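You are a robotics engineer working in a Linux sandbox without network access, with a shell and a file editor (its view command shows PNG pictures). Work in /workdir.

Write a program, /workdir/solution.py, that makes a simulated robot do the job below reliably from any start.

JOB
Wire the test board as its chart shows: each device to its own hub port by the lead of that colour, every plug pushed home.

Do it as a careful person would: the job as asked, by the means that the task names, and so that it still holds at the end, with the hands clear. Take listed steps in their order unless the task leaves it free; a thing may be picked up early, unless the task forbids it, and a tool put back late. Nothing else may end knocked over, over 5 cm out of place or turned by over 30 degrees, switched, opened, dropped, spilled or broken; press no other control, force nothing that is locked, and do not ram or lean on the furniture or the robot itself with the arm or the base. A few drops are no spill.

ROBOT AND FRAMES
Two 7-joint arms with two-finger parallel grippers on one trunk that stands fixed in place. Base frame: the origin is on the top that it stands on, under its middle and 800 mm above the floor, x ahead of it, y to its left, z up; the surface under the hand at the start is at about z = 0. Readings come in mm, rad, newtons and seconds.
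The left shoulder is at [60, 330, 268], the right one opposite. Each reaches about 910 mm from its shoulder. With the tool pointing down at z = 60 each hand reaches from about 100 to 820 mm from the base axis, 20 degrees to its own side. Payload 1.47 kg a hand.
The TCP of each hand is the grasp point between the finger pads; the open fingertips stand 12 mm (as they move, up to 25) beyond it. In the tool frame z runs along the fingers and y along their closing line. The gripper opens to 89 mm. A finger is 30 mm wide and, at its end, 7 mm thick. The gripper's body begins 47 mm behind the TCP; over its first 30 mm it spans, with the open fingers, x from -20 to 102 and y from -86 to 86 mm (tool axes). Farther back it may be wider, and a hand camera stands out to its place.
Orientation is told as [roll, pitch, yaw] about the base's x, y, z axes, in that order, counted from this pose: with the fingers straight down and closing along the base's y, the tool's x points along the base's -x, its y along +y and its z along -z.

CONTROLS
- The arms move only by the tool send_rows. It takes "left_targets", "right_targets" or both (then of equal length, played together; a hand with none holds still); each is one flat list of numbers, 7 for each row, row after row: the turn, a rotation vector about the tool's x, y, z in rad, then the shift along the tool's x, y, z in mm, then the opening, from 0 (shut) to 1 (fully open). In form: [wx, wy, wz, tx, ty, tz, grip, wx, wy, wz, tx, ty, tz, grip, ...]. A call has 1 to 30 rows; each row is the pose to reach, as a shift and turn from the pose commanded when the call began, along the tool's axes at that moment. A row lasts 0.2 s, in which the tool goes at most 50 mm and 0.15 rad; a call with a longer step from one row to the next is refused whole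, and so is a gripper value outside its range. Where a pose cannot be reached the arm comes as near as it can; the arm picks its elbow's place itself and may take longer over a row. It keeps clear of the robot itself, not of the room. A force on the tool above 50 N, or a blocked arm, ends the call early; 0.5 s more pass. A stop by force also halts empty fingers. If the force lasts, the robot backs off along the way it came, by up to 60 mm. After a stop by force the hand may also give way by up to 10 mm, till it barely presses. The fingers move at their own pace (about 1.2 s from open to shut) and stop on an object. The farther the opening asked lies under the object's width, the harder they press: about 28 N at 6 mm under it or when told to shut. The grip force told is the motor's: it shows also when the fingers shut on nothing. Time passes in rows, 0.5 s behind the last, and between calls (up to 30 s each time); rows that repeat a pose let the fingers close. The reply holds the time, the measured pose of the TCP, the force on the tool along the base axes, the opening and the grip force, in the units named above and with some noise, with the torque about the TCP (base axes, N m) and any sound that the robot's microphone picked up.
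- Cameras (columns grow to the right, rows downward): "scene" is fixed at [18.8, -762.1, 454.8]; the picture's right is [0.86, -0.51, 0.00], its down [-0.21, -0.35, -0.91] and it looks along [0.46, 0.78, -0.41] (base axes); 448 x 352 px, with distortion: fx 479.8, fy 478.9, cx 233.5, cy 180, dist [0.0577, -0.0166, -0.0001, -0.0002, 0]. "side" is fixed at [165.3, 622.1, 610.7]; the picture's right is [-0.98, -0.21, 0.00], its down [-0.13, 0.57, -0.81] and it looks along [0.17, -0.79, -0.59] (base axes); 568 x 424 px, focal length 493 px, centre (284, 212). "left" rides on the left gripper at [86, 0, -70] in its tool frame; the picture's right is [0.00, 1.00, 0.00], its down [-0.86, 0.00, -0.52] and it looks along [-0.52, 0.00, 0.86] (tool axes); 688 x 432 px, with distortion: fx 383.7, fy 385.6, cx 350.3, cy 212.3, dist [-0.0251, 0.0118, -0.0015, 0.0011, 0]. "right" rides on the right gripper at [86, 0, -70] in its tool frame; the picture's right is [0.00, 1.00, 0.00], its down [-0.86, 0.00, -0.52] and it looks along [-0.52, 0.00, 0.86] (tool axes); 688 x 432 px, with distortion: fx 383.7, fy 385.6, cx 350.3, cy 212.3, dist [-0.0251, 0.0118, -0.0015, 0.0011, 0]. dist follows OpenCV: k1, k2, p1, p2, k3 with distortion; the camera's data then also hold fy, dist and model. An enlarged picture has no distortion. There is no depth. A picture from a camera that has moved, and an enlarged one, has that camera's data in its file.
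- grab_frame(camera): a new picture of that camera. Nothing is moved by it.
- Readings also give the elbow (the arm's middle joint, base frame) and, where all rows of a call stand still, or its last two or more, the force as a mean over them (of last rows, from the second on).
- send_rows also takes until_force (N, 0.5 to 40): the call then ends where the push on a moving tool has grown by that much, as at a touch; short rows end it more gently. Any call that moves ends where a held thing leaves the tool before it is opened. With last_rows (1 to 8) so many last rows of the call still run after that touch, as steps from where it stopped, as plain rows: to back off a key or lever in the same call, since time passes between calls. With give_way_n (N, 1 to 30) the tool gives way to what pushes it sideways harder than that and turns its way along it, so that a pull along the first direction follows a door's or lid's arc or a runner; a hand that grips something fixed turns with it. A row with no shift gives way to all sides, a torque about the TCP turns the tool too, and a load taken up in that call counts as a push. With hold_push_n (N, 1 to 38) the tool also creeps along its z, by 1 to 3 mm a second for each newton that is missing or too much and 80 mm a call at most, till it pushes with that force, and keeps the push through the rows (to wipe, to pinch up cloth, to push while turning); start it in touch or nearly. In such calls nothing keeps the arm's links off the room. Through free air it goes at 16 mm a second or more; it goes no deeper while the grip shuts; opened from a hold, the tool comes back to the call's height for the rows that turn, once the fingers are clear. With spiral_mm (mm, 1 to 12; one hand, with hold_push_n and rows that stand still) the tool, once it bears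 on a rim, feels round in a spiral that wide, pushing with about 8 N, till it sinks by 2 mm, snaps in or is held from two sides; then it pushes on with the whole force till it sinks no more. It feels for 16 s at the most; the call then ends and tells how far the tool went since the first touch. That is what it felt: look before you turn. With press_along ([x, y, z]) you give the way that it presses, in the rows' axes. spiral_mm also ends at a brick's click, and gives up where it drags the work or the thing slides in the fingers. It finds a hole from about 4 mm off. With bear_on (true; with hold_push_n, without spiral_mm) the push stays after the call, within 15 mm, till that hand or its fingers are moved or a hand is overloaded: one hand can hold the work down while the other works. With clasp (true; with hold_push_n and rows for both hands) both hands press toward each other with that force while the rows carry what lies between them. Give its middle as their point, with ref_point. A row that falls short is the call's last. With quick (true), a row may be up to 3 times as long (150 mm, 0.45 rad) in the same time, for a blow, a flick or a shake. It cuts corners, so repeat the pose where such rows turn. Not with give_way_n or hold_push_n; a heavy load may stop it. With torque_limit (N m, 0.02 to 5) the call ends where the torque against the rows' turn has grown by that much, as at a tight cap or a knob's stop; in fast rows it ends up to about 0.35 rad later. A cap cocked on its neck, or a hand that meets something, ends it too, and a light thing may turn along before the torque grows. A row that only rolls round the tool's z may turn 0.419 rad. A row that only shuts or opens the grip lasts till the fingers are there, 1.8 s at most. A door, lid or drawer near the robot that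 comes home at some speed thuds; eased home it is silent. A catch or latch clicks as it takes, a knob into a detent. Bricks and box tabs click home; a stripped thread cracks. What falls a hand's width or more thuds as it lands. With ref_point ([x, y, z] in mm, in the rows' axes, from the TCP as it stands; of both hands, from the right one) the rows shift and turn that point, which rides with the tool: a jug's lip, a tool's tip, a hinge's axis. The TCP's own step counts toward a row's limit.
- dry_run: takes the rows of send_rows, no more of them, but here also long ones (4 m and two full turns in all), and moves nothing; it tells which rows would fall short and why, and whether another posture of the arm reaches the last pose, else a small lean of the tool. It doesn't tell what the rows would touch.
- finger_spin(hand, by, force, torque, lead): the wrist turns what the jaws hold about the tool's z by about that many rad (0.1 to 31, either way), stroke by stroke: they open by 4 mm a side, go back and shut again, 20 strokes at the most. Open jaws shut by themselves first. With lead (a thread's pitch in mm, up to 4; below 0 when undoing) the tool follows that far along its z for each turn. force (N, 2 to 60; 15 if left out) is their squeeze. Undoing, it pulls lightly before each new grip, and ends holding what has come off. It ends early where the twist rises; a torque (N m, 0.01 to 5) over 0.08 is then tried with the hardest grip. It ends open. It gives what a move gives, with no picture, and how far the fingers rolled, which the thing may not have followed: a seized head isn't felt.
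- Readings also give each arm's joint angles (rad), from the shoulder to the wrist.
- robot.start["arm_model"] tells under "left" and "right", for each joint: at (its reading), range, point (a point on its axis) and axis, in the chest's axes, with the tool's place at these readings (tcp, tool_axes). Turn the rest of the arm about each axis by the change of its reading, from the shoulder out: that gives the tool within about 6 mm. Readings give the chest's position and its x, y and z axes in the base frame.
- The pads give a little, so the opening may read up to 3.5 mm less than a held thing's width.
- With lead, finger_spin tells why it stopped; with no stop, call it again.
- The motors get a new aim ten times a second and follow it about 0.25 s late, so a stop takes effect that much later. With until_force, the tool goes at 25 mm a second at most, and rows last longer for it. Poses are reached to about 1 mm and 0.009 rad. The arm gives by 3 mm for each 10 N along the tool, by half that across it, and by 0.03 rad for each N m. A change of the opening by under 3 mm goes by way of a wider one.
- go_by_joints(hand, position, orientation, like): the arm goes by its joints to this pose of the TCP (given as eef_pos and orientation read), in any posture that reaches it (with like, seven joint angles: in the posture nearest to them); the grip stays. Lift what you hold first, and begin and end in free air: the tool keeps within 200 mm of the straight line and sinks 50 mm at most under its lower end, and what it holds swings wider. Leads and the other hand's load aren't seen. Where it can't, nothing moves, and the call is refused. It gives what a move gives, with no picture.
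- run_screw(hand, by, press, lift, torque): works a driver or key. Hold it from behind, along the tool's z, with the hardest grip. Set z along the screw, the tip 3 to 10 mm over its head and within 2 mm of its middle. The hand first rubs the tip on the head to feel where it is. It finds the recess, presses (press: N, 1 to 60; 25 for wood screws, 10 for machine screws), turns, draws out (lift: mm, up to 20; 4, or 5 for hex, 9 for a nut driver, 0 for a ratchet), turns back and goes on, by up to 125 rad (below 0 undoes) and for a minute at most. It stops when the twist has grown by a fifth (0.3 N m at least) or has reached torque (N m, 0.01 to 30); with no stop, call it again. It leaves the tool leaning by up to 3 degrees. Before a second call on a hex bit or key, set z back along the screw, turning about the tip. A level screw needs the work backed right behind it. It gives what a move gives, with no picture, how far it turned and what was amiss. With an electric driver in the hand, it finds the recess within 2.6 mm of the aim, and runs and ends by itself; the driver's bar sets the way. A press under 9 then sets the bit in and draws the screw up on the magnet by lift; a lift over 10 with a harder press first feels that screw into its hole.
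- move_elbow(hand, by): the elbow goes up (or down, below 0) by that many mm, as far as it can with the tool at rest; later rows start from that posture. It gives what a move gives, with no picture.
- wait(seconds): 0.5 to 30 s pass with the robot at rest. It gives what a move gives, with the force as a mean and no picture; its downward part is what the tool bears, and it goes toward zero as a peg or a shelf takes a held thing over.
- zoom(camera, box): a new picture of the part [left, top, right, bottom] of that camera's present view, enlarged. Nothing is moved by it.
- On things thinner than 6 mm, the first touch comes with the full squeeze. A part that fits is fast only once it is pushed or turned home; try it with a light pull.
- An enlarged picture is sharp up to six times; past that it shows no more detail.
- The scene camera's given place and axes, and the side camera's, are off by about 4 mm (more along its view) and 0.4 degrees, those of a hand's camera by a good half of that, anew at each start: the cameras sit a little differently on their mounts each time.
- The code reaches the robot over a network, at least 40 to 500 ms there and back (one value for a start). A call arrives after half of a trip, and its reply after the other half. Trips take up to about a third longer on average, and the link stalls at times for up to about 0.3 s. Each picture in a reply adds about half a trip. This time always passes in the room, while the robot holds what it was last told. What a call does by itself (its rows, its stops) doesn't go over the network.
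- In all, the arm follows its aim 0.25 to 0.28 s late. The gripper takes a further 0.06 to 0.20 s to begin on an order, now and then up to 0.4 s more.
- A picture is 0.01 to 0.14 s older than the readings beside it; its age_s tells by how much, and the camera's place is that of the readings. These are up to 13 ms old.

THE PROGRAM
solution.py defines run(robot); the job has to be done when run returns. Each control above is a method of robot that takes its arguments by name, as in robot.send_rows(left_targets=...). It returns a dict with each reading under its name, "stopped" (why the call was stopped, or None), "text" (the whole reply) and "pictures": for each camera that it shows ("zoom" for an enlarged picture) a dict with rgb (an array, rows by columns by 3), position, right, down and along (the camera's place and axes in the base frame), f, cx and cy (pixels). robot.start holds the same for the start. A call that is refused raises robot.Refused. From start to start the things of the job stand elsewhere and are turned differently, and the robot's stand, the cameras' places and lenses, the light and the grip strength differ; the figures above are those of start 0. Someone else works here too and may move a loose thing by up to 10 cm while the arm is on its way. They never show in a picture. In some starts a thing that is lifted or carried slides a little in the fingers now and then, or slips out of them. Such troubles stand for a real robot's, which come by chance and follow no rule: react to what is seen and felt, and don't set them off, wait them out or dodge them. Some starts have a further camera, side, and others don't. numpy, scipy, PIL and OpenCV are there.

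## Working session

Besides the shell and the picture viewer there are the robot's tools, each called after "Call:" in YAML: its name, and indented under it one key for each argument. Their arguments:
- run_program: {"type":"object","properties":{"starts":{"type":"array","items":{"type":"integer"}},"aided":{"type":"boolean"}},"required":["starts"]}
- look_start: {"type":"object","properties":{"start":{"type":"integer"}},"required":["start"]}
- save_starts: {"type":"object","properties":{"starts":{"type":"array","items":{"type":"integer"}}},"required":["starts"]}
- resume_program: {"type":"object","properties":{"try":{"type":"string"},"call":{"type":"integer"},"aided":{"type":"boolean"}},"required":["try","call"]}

Start 0 reads:
t: 0.0
left_eef_pos: [451.1, 104.2, 280.1]
left_orientation: [0.0, 0.0, 0.0]
left_wrist_force: [0.9, -0.6, -0.4]
left_moment: [-0.02, 0.0, -0.02]
left_grip_width: 88.8
left_finger_force: 0.1
left_joint angles: [0.478, -0.089, 0.045, 1.99, 0.003, 1.241, -2.621]
left_elbow: [83.9, 314.8, 566.0]
right_eef_pos: [355.0, -297.0, 340.0]
right_orientation: [0.0, 0.0, 0.0]
right_wrist_force: [0.0, -0.2, -0.2]
right_moment: [-0.02, 0.0, 0.01]
right_grip_width: 88.9
right_finger_force: 0.1
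right_joint angles: [1.244, -0.922, -0.672, 2.229, -0.524, 1.695, -2.416]
right_elbow: [25.6, -539.9, 477.2]
chest position: [-0.2, 0.0, 268.0]
chest axes: [[1.0, -0.0004, 0.0], [0.0004, 1.0, 0.0], [0.0, 0.0, 1.0]]
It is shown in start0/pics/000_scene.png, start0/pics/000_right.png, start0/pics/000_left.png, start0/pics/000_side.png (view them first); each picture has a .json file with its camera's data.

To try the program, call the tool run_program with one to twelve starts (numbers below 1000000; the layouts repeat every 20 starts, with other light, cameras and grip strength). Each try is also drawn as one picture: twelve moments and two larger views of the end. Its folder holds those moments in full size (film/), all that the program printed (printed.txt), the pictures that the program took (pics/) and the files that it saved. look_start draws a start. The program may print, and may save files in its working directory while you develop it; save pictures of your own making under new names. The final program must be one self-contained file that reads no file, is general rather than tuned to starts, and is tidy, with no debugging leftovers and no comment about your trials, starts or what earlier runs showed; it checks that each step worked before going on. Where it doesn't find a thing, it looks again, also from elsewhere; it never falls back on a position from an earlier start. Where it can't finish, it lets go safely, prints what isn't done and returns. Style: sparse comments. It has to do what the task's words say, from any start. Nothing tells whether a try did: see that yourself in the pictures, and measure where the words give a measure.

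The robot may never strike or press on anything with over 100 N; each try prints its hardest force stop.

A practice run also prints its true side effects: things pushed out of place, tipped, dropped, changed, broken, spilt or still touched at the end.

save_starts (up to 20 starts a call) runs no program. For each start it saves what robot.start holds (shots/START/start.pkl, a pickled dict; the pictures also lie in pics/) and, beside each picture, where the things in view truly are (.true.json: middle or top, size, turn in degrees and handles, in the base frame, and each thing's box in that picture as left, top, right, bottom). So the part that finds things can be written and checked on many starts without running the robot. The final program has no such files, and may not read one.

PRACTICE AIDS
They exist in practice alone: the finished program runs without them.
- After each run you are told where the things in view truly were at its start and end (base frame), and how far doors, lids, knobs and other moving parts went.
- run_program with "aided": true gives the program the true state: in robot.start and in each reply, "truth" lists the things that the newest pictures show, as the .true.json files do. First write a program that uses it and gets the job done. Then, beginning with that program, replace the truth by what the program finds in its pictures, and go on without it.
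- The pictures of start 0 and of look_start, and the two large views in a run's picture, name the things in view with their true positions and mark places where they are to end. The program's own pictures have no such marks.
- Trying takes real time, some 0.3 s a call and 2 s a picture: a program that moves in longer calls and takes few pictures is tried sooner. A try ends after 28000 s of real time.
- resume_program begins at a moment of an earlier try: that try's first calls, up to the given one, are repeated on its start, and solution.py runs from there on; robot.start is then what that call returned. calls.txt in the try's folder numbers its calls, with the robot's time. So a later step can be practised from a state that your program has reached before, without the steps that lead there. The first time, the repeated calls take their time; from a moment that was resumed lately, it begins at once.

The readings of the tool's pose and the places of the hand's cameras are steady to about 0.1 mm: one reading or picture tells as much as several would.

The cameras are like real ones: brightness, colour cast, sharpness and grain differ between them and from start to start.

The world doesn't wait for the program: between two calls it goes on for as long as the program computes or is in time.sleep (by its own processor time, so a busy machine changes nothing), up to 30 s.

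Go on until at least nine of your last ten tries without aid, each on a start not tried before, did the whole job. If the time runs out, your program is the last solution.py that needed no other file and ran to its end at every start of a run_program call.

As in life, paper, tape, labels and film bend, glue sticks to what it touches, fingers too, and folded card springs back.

```bash
cd /workdir; ls -laR . | head -50; for f in start0/pics/*.json; do echo $f; cat $f; echo; done; nproc; free -g; python3 -c "import cv2, scipy, numpy; print(cv2.__version__, scipy.__version__, numpy.__version__)"; pip list 2>/dev/null
```

```text
.:
total 16
drwxr-xr-x  4 agent agent 4096 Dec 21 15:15 .
drwxr-xr-x 22 root  root  4096 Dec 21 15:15 ..
drwxr-xr-x  2 agent agent 4096 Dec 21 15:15 pics
drwxr-xr-x  3 agent agent 4096 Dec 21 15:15 start0

./pics:
total 8
drwxr-xr-x 2 agent agent 4096 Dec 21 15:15 .
drwxr-xr-x 4 agent agent 4096 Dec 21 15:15 ..

./start0:
total 12
drwxr-xr-x 3 agent agent 4096 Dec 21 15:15 .
drwxr-xr-x 4 agent agent 4096 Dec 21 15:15 ..
drwxr-xr-x 2 agent agent 4096 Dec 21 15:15 pics

./start0/pics:
total 1244
drwxr-xr-x 2 agent agent   4096 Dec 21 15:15 .
drwxr-xr-x 3 agent agent   4096 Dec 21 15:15 ..
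-rw-r--r-- 1 agent agent    272 Jan  1  1970 000_left.json
-rw-r--r-- 1 agent agent 318798 Jan  1  1970 000_left.png
-rw-r--r-- 1 agent agent    273 Jan  1  1970 000_right.json
-rw-r--r-- 1 agent agent 364116 Jan  1  1970 000_right.png
-rw-r--r-- 1 agent agent    275 Jan  1  1970 000_scene.json
-rw-r--r-- 1 agent agent 232608 Jan  1  1970 000_scene.png
-rw-r--r-- 1 agent agent    194 Jan  1  1970 000_side.json
-rw-r--r-- 1 agent agent 330650 Jan  1  1970 000_side.png
start0/pics/000_left.json
{"position": [364.1, 103.7, 351.2], "right": [0.0012, 1.0, 0.0004], "down": [0.8559, -0.0013, 0.5172], "along": [0.5172, -0.0004, -0.8559], "f": 383.7, "cx": 350.3, "cy": 212.3, "fy": 385.6, "dist": [-0.0251, 0.0118, -0.0015, 0.0011, 0], "model": "radial", "age_s": 0.027}
start0/pics/000_right.json
{"position": [268.8, -296.9, 410.9], "right": [0.0014, 1.0, 0.0006], "down": [0.8558, -0.0015, 0.5173], "along": [0.5173, -0.0002, -0.8558], "f": 383.7, "cx": 350.3, "cy": 212.3, "fy": 385.6, "dist": [-0.0251, 0.0118, -0.0015, 0.0011, 0], "model": "radial", "age_s": 0.052}
start0/pics/000_scene.json
{"position": [18.8, -762.1, 454.8], "right": [0.8605, -0.5095, 0.0], "down": [-0.2099, -0.3544, -0.9112], "along": [0.4643, 0.7841, -0.4119], "f": 479.8, "cx": 233.5, "cy": 180.0, "fy": 478.9, "dist": [0.0577, -0.0166, -0.0001, -0.0002, 0], "model": "radial", "age_s": 0.041}
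start0/pics/000_side.json
{"position": [165.3, 622.1, 610.7], "right": [-0.9768, -0.2143, 0.0], "down": [-0.1257, 0.5729, -0.81], "along": [0.1736, -0.7911, -0.5865], "f": 492.9, "cx": 284.0, "cy": 212.0, "age_s": 0.044}
2
               total        used        free      shared  buff/cache   available
Mem:               3           0           3           0           0           3
Swap:              0           0           0
4.12.0 1.16.1 2.3.5
```

View /workdir/start0/pics/000_scene.png

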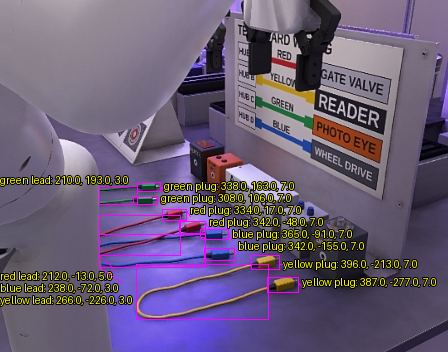

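View /workdir/start0/pics/000_left.png

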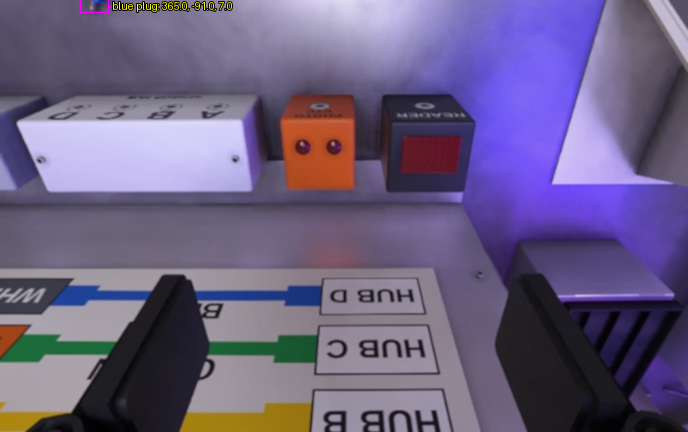

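View /workdir/start0/pics/000_right.png

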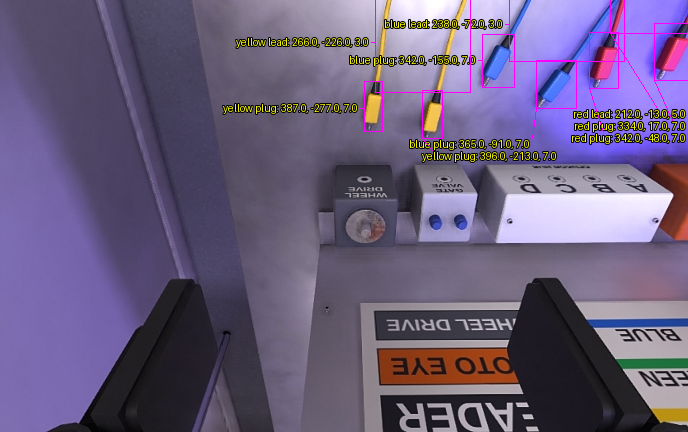

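View /workdir/start0/pics/000_side.png

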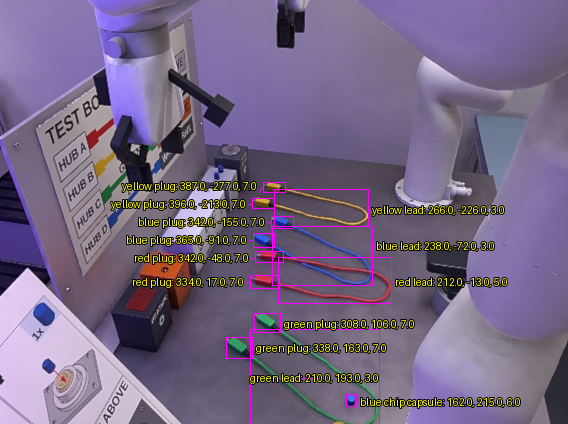

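Call:
save_starts:
  starts: [0,1,2,3,4,5,6,7,8,9,10,11,12,13,14,15,16,17,18,19]

```text
shots/0: start.pkl, pics/000_scene.true.json, pics/000_right.true.json, pics/000_left.true.json, pics/000_side.true.json
shots/1: start.pkl, pics/000_scene.true.json, pics/000_right.true.json, pics/000_left.true.json, pics/000_side.true.json
shots/2: start.pkl, pics/000_scene.true.json, pics/000_right.true.json, pics/000_left.true.json, pics/000_side.true.json
shots/3: start.pkl, pics/000_scene.true.json, pics/000_right.true.json, pics/000_left.true.json, pics/000_side.true.json
shots/4: start.pkl, pics/000_scene.true.json, pics/000_right.true.json, pics/000_left.true.json, pics/000_side.true.json
shots/5: start.pkl, pics/000_scene.true.json, pics/000_right.true.json, pics/000_left.true.json, pics/000_side.true.json
shots/6: start.pkl, pics/000_scene.true.json, pics/000_right.true.json, pics/000_left.true.json, pics/000_side.true.json
shots/7: start.pkl, pics/000_scene.true.json, pics/000_right.true.json, pics/000_left.true.json, pics/000_side.true.json
shots/8: start.pkl, pics/000_scene.true.json, pics/000_right.true.json, pics/000_left.true.json, pics/000_side.true.json
shots/9: start.pkl, pics/000_scene.true.json, pics/000_right.true.json, pics/000_left.true.json, pics/000_side.true.json
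shots/10: start.pkl, pics/000_scene.true.json, pics/000_right.true.json, pics/000_left.true.json, pics/000_side.true.json
shots/11: start.pkl, pics/000_scene.true.json, pics/000_right.true.json, pics/000_left.true.json, pics/000_side.true.json
shots/12: start.pkl, pics/000_scene.true.json, pics/000_right.true.json, pics/000_left.true.json, pics/000_side.true.json
shots/13: start.pkl, pics/000_scene.true.json, pics/000_right.true.json, pics/000_left.true.json, pics/000_side.true.json
shots/14: start.pkl, pics/000_scene.true.json, pics/000_right.true.json, pics/000_left.true.json, pics/000_side.true.json
shots/15: start.pkl, pics/000_scene.true.json, pics/000_right.true.json, pics/000_left.true.json, pics/000_side.true.json
shots/16: start.pkl, pics/000_scene.true.json, pics/000_right.true.json, pics/000_left.true.json, pics/000_side.true.json
shots/17: start.pkl, pics/000_scene.true.json, pics/000_right.true.json, pics/000_left.true.json, pics/000_side.true.json
shots/18: start.pkl, pics/000_scene.true.json, pics/000_right.true.json, pics/000_left.true.json, pics/000_side.true.json
shots/19: start.pkl, pics/000_scene.true.json, pics/000_right.true.json, pics/000_left.true.json, pics/000_side.true.json
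```

```bash
cd /workdir; ls -R shots/0; cat shots/0/pics/000_right.true.json; echo; cat shots/0/pics/000_side.true.json; python3 -c "
import pickle, numpy as np
s=pickle.load(open('shots/0/start.pkl','rb'))
for k,v in s.items():
    if k=='pictures':
        for c,p in v.items(): print(c,{a:(b.shape if a=='rgb' else b) for a,b in p.items()})
    else: print(k,repr(v))
"
```

```text
shots/0:
pics
start.pkl

shots/0/pics:
000_left.json
000_left.png
000_left.true.json
000_right.json
000_right.png
000_right.true.json
000_scene.json
000_scene.png
000_scene.true.json
000_side.json
000_side.png
000_side.true.json
{"time_s": 0.0, "things": [{"name": "green lead", "centre": [210.0, 193.0, 3.0], "corners": [[287.0, 117.0, 7.0], [316.0, 174.0, 7.0], [147.0, 248.0, 2.0], [128.0, 208.0, 2.0]], "top_z": 7.0}, {"name": "green plug", "centre": [338.0, 163.0, 7.0], "size": [14.0, 14.0, 52.0], "yaw": -118.0, "tilt": 90, "foot_top_z": [0.0, 14.0]}, {"name": "green plug", "centre": [308.0, 106.0, 7.0], "size": [14.0, 14.0, 52.0], "yaw": -118.0, "tilt": 90, "foot_top_z": [0.0, 14.0]}, {"name": "red lead", "centre": [212.0, -13.0, 5.0], "corners": [[127.0, -32.0, 6.0], [318.0, -48.0, 8.0], [311.0, 19.0, 7.0], [133.0, 13.0, 3.0]], "top_z": 8.0, "box": [610, -13, 705, 33]}, {"name": "red plug", "centre": [334.0, 17.0, 7.0], "size": [14.0, 14.0, 52.0], "yaw": -95.0, "tilt": 90, "foot_top_z": [0.0, 14.0], "box": [654, 23, 690, 80]}, {"name": "red plug", "centre": [342.0, -48.0, 7.0], "size": [14.0, 14.0, 52.0], "yaw": -90.0, "tilt": 89, "foot_top_z": [0.0, 15.0], "box": [589, 32, 618, 88]}, {"name": "blue lead", "centre": [238.0, -72.0, 3.0], "corners": [[320.0, -146.0, 7.0], [344.0, -80.0, 7.0], [172.0, -17.0, 2.0], [158.0, -59.0, 2.0]], "top_z": 7.0, "box": [509, -13, 624, 61]}, {"name": "blue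 plug", "centre": [365.0, -91.0, 7.0], "size": [14.0, 14.0, 52.0], "yaw": -117.0, "tilt": 90, "foot_top_z": [0.0, 14.0], "box": [536, 60, 576, 108]}, {"name": "blue plug", "centre": [342.0, -155.0, 7.0], "size": [14.0, 14.0, 52.0], "yaw": -111.0, "tilt": 90, "foot_top_z": [0.0, 14.0], "box": [482, 34, 514, 87]}, {"name": "yellow lead", "centre": [266.0, -226.0, 3.0], "corners": [[363.0, -273.0, 7.0], [372.0, -210.0, 7.0], [190.0, -191.0, 2.0], [179.0, -230.0, 2.0]], "top_z": 7.0, "box": [375, -13, 470, 92]}, {"name": "yellow plug", "centre": [396.0, -213.0, 7.0], "size": [14.0, 14.0, 52.0], "yaw": -98.0, "tilt": 90, "foot_top_z": [0.0, 14.0], "box": [422, 90, 442, 138]}, {"name": "yellow plug", "centre": [387.0, -277.0, 7.0], "size": [14.0, 14.0, 52.0], "yaw": -98.0, "tilt": 90, "foot_top_z": [0.0, 14.0], "box": [364, 81, 382, 131]}, {"name": "blue chip capsule", "centre": [162.0, 215.0, 6.0], "size": [12.0, 12.0, 12.0], "yaw": 180.0, "tilt": 0, "foot_top_z": [0.0, 12.0]}]}
{"time_s": 0.0, "things": [{"name": "green lead", "centre": [210.0, 193.0, 3.0], "corners": [[287.0, 117.0, 7.0], [316.0, 174.0, 7.0], [147.0, 248.0, 2.0], [128.0, 208.0, 2.0]], "top_z": 7.0, "box": [250, 329, 379, 424]}, {"name": "green plug", "centre": [338.0, 163.0, 7.0], "size": [14.0, 14.0, 52.0], "yaw": -118.0, "tilt": 90, "foot_top_z": [0.0, 14.0], "box": [226, 337, 252, 358]}, {"name": "green plug", "centre": [308.0, 106.0, 7.0], "size": [14.0, 14.0, 52.0], "yaw": -118.0, "tilt": 90, "foot_top_z": [0.0, 14.0], "box": [254, 313, 280, 332]}, {"name": "red lead", "centre": [212.0, -13.0, 5.0], "corners": [[127.0, -32.0, 6.0], [318.0, -48.0, 8.0], [311.0, 19.0, 7.0], [133.0, 13.0, 3.0]], "top_z": 8.0, "box": [278, 257, 391, 303]}, {"name": "red plug", "centre": [334.0, 17.0, 7.0], "size": [14.0, 14.0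, 52.0], "yaw": -95.0, "tilt": 90, "foot_top_z": [0.0, 14.0], "box": [250, 275, 279, 288]}, {"name": "red plug", "centre": [342.0, -48.0, 7.0], "size": [14.0, 14.0, 52.0], "yaw": -90.0, "tilt": 89, "foot_top_z": [0.0, 15.0], "box": [255, 251, 283, 262]}, {"name": "blue lead", "centre": [238.0, -72.0, 3.0], "corners": [[320.0, -146.0, 7.0], [344.0, -80.0, 7.0], [172.0, -17.0, 2.0], [158.0, -59.0, 2.0]], "top_z": 7.0, "box": [272, 226, 372, 285]}, {"name": "blue plug", "centre": [365.0, -91.0, 7.0], "size": [14.0, 14.0, 52.0], "yaw": -117.0, "tilt": 90, "foot_top_z": [0.0, 14.0], "box": [253, 233, 274, 247]}, {"name": "blue plug", "centre": [342.0, -155.0, 7.0], "size": [14.0, 14.0, 52.0], "yaw": -111.0, "tilt": 90, "foot_top_z": [0.0, 14.0], "box": [271, 216, 293, 228]}, {"name": "yellow lead", "centre": [266.0, -226.0, 3.0], "corners": [[363.0, -273.0, 7.0], [372.0, -210.0, 7.0], [190.0, -191.0, 2.0], [179.0, -230.0, 2.0]], "top_z": 7.0, "box": [274, 189, 368, 226]}, {"name": "yellow plug", "centre": [396.0, -213.0, 7.0], "size": [14.0, 14.0, 52.0], "yaw": -98.0, "tilt": 90, "foot_top_z": [0.0, 14.0], "box": [252, 198, 274, 208]}, {"name": "yellow plug", "centre": [387.0, -277.0, 7.0], "size": [14.0, 14.0, 52.0], "yaw": -98.0, "tilt": 90, "foot_top_z": [0.0, 14.0], "box": [263, 182, 285, 192]}, {"name": "blue chip capsule", "centre": [162.0, 215.0, 6.0], "size": [12.0, 12.0, 12.0], "yaw": 180.0, "tilt": 0, "foot_top_z": [0.0, 12.0], "box": [346, 394, 356, 406]}]}stopped None
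text 't: 0.0\nleft_eef_pos: [451.1, 104.2, 280.1]\nleft_orientation: [0.0, 0.0, 0.0]\nleft_wrist_force: [0.9, -0.6, -0.4]\nleft_moment: [-0.02, 0.0, -0.02]\nleft_grip_width: 88.8\nleft_finger_force: 0.1\nleft_joint angles: [0.478, -0.089, 0.045, 1.99, 0.003, 1.241, -2.621]\nleft_elbow: [83.9, 314.8, 566.0]\nright_eef_pos: [355.0, -297.0, 340.0]\nright_orientation: [0.0, 0.0, 0.0]\nright_wrist_force: [0.0, -0.2, -0.2]\nright_moment: [-0.02, 0.0, 0.01]\nright_grip_width: 88.9\nright_finger_force: 0.1\nright_joint angles: [1.244, -0.922, -0.672, 2.229, -0.524, 1.695, -2.416]\nright_elbow: [25.6, -539.9, 477.2]\nchest position: [-0.2, 0.0, 268.0]\nchest axes: [[1.0, -0.0004, 0.0], [0.0004, 1.0, 0.0], [0.0, 0.0, 1.0]]'
t 0.0
left_eef_pos [451.1, 104.2, 280.1]
left_orientation [0.0, 0.0, 0.0]
left_wrist_force [0.9, -0.6, -0.4]
left_moment [-0.02, 0.0, -0.02]
left_grip_width 88.8
left_finger_force 0.1
left_joint angles [0.478, -0.089, 0.045, 1.99, 0.003, 1.241, -2.621]
left_elbow [83.9, 314.8, 566.0]
right_eef_pos [355.0, -297.0, 340.0]
right_orientation [0.0, 0.0, 0.0]
right_wrist_force [0.0, -0.2, -0.2]
right_moment [-0.02, 0.0, 0.01]
right_grip_width 88.9
right_finger_force 0.1
right_joint angles [1.244, -0.922, -0.672, 2.229, -0.524, 1.695, -2.416]
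right_elbow [25.6, -539.9, 477.2]
chest position [-0.2, 0.0, 268.0]
chest axes [[1.0, -0.0004, 0.0], [0.0004, 1.0, 0.0], [0.0, 0.0, 1.0]]
scene {'position': array([  18.8, -762.1,  454.8]), 'right': array([ 0.8605, -0.5095,  0.    ]), 'down': array([-0.2099, -0.3544, -0.9112]), 'along': array([ 0.4643,  0.7841, -0.4119]), 'f': 479.8, 'cx': 233.5, 'cy': 180.0, 'fy': 478.9, 'dist': array([ 0.0577, -0.0166, -0.0001, -0.0002,  0.    ]), 'model': 'radial', 'age_s': 0.041, 'rgb': (352, 448, 3)}
right {'position': array([ 268.8, -296.9,  410.9]), 'right': array([1.4e-03, 1.0e+00, 6.0e-04]), 'down': array([ 0.8558, -0.0015,  0.5173]), 'along': array([ 5.173e-01, -2.000e-04, -8.558e-01]), 'f': 383.7, 'cx': 350.3, 'cy': 212.3, 'fy': 385.6, 'dist': array([-0.0251,  0.0118, -0.0015,  0.0011,  0.    ]), 'model': 'radial', 'age_s': 0.052, 'rgb': (432, 688, 3)}
left {'position': array([364.1, 103.7, 351.2]), 'right': array([1.2e-03, 1.0e+00, 4.0e-04]), 'down': array([ 0.8559, -0.0013,  0.5172]), 'along': array([ 5.172e-01, -4.000e-04, -8.559e-01]), 'f': 383.7, 'cx': 350.3, 'cy': 212.3, 'fy': 385.6, 'dist': array([-0.0251,  0.0118, -0.0015,  0.0011,  0.    ]), 'model': 'radial', 'age_s': 0.027, 'rgb': (432, 688, 3)}
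side {'position': array([165.3, 622.1, 610.7]), 'right': array([-0.9768, -0.2143,  0.    ]), 'down': array([-0.1257,  0.5729, -0.81  ]), 'along': array([ 0.1736, -0.7911, -0.5865]), 'f': 492.9, 'cx': 284.0, 'cy': 212.0, 'age_s': 0.044, 'rgb': (424, 568, 3)}
arm_model {'left': {'at': [0.47735, -0.08884, 0.04451, 1.98968, 0.00401, 1.24075, -2.62166], 'range': [[-3.05433, 3.05433], [-2.02458, 2.05949], [-3.05433, 3.05433], [-0.05236, 3.15905], [-3.05433, 3.05433], [-1.65806, 3.10669], [-3.05433, 3.05433]], 'point': [[60.0, 330.0, 0.0], [60.0, 330.0, 0.0], [36.9, 342.0, 291.9], [82.2, 315.9, 296.5], [385.0, 142.0, 258.8], [385.0, 142.0, 258.8], [450.9, 104.2, 161.8]], 'axis': [[0.0, 0.0, -1.0], [0.4594, 0.8882, 0.0], [0.0789, -0.0408, -0.9961], [0.4984, 0.867, 0.004], [-0.8208, 0.4704, 0.3242], [0.4972, 0.8676, 0.0001], [0.0, -0.0001, 1.0]], 'slides': [False, False, False, False, False, False, False], 'tcp': [450.9, 104.2, 12.0], 'tool_axes': [[-1.0, 0.0004, 0.0], [0.0004, 1.0, 0.0001], [0.0, 0.0001, -1.0]]}, 'right': {'at': [1.24477, -0.92153, -0.67248, 2.22826, -0.5236, 1.69454, -2.41641], 'range': [[-3.05433, 3.05433], [-2.02458, 2.05949], [-3.05433, 3.05433], [-0.05236, 3.15905], [-3.05433, 3.05433], [-1.65806, 3.10669], [-3.05433, 3.05433]], 'point': [[60.0, -330.0, 0.0], [60.0, -330.0, 0.0], [-14.7, -551.1, 177.2], [24.2, -538.0, 209.9], [298.1, -347.2, 318.9], [298.1, -347.2, 318.9], [355.0, -296.8, 221.9]], 'axis': [[0.0, 0.0, 1.0], [-0.9473, 0.3203, 0.0], [-0.2551, -0.7545, 0.6047], [-0.6204, 0.6074, 0.4962], [0.7429, 0.6578, 0.1237], [-0.6629, 0.7487, 0.0], [0.0003, 0.0003, -1.0]], 'slides': [False, False, False, False, False, False, False], 'tcp': [355.1, -296.8, 72.1], 'tool_axes': [[-1.0, 0.0005, -0.0003], [0.0005, 1.0, 0.0003], [0.0003, 0.0003, -1.0]]}}
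```

```bash
cd /workdir; mkdir -p dev v; cat > dev/mont.py <<'E'
import pickle, numpy as np, cv2
for cam in ['scene','side','left','right']:
    ims=[]
    for i in range(20):
        s=pickle.load(open(f'shots/{i}/start.pkl','rb'))
        p=s['pictures'].get(cam)
        if p is None: 
            print(i,'no',cam); im=np.zeros((424,568,3),np.uint8)
        else:
            im=p['rgb'][:,:,::-1].copy()
            print(i,cam,im.shape,np.round(p['position']),p['f'])
        cv2.putText(im,str(i),(5,25),0,0.9,(0,255,255),2)
        ims.append(im)
    H,W=ims[0].shape[:2]
    ims=[cv2.resize(i,(W,H)) for i in ims]
    for k in range(2):
        a=ims[k*10:k*10+10]+[ims[0]*0]*2
        cv2.imwrite(f'v/m_{cam}{k}.png',np.vstack([np.hstack(a[r*3:r*3+3]) for r in range(4)]))
E
python3 dev/mont.py
```

```text
0 scene (352, 448, 3) [  19. -762.  455.] 479.8
1 scene (352, 448, 3) [ 84. 666. 456.] 479.8
2 scene (352, 448, 3) [187. 712. 346.] 428.9
3 scene (352, 448, 3) [ 159. -820.  449.] 462.4
4 scene (352, 448, 3) [ 72. 681. 381.] 479.8
5 scene (352, 448, 3) [164. 736. 332.] 475.0
6 scene (352, 448, 3) [   4. -780.  369.] 479.8
7 scene (352, 448, 3) [  44. -793.  417.] 479.8
8 scene (352, 448, 3) [  72. -804.  476.] 458.7
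9 scene (352, 448, 3) [102. 694. 365.] 479.8
10 scene (352, 448, 3) [ 74. 684. 373.] 455.8
11 scene (352, 448, 3) [ 212. -823.  402.] 451.4
12 scene (352, 448, 3) [166. 710. 350.] 479.8
13 scene (352, 448, 3) [271. 716. 499.] 407.1
14 scene (352, 448, 3) [327. 558. 457.] 359.5
15 scene (352, 448, 3) [ 77. 680. 452.] 479.8
16 scene (352, 448, 3) [   5. -871.  473.] 462.9
17 scene (352, 448, 3) [150. 707. 318.] 468.6
18 scene (352, 448, 3) [ 91. 667. 456.] 471.5
19 scene (352, 448, 3) [183. 784. 313.] 430.2
0 side (424, 568, 3) [165. 622. 611.] 492.9
1 side (424, 568, 3) [ 189. -738.  614.] 484.8
2 side (424, 568, 3) [-113. -502.  738.] 555.6
3 side (424, 568, 3) [-200. -594. 1101.] 582.5
4 side (424, 568, 3) [ -58. -473.  797.] 516.4
5 side (424, 568, 3) [ 502. -522.  802.] 508.2
6 side (424, 568, 3) [181. 653. 576.] 532.8
7 side (424, 568, 3) [384. 542. 702.] 494.6
8 side (424, 568, 3) [222. 916. 781.] 582.5
9 side (424, 568, 3) [ -20. -454.  824.] 549.4
10 side (424, 568, 3) [ 260. -723.  657.] 506.1
11 side (424, 568, 3) [324. 803. 955.] 582.5
12 side (424, 568, 3) [ -96. -414.  804.] 550.5
13 side (424, 568, 3) [ 87.   6. 978.] 394.3
14 side (424, 568, 3) [ 165. -316. 1024.] 527.8
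15 side (424, 568, 3) [517. 389. 820.] 489.2
16 side (424, 568, 3) [-107.  223.  814.] 447.6
17 side (424, 568, 3) [-128. -466.  777.] 509.7
18 side (424, 568, 3) [   8. -448.  834.] 480.9
19 side (424, 568, 3) [ 196. -600.  719.] 515.3
0 left (432, 688, 3) [364. 104. 351.] 383.7
1 left (432, 688, 3) [295.  87. 392.] 383.7
2 left (432, 688, 3) [299.  68. 432.] 383.7
3 left (432, 688, 3) [289. 114. 439.] 383.7
4 left (432, 688, 3) [295.  87. 360.] 383.7
5 left (432, 688, 3) [298.  69. 414.] 383.7
6 left (432, 688, 3) [296.  95. 361.] 383.7
7 left (432, 688, 3) [298.  85. 361.] 383.7
8 left (432, 688, 3) [303.  40. 405.] 383.7
9 left (432, 688, 3) [301.  72. 383.] 383.7
10 left (432, 688, 3) [291. 112. 422.] 383.7
11 left (432, 688, 3) [370.  83. 341.] 383.7
12 left (432, 688, 3) [291. 101. 398.] 383.7
13 left (432, 688, 3) [276. 151. 388.] 383.7
14 left (432, 688, 3) [232. -48. 449.] 383.7
15 left (432, 688, 3) [296.  94. 413.] 383.7
16 left (432, 688, 3) [410.   4. 405.] 383.7
17 left (432, 688, 3) [299.  73. 421.] 383.7
18 left (432, 688, 3) [290. 108. 430.] 383.7
19 left (432, 688, 3) [283. 136. 442.] 383.7
0 right (432, 688, 3) [ 269. -297.  411.] 383.7
1 right (432, 688, 3) [ 254. -194.  441.] 383.7
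2 right (432, 688, 3) [ 295. -262.  417.] 383.7
3 right (432, 688, 3) [ 308. -244.  385.] 383.7
4 right (432, 688, 3) [ 281. -282.  380.] 383.7
5 right (432, 688, 3) [ 246. -208.  420.] 383.7
6 right (432, 688, 3) [ 272. -294.  401.] 383.7
7 right (432, 688, 3) [ 298. -261.  401.] 383.7
8 right (432, 688, 3) [ 255. -192.  410.] 383.7
9 right (432, 688, 3) [ 319. -299.  352.] 383.7
10 right (432, 688, 3) [ 254. -194.  422.] 383.7
11 right (432, 688, 3) [ 304. -250.  352.] 383.7
12 right (432, 688, 3) [ 287. -273.  387.] 383.7
13 right (432, 688, 3) [ 335. -195.  356.] 383.7
14 right (432, 688, 3) [ 267. -535.  413.] 383.7
15 right (432, 688, 3) [ 300. -257.  406.] 383.7
16 right (432, 688, 3) [ 306. -422.  367.] 383.7
17 right (432, 688, 3) [ 337. -333.  370.] 383.7
18 right (432, 688, 3) [ 310. -240.  348.] 383.7
19 right (432, 688, 3) [ 253. -198.  436.] 383.7
```

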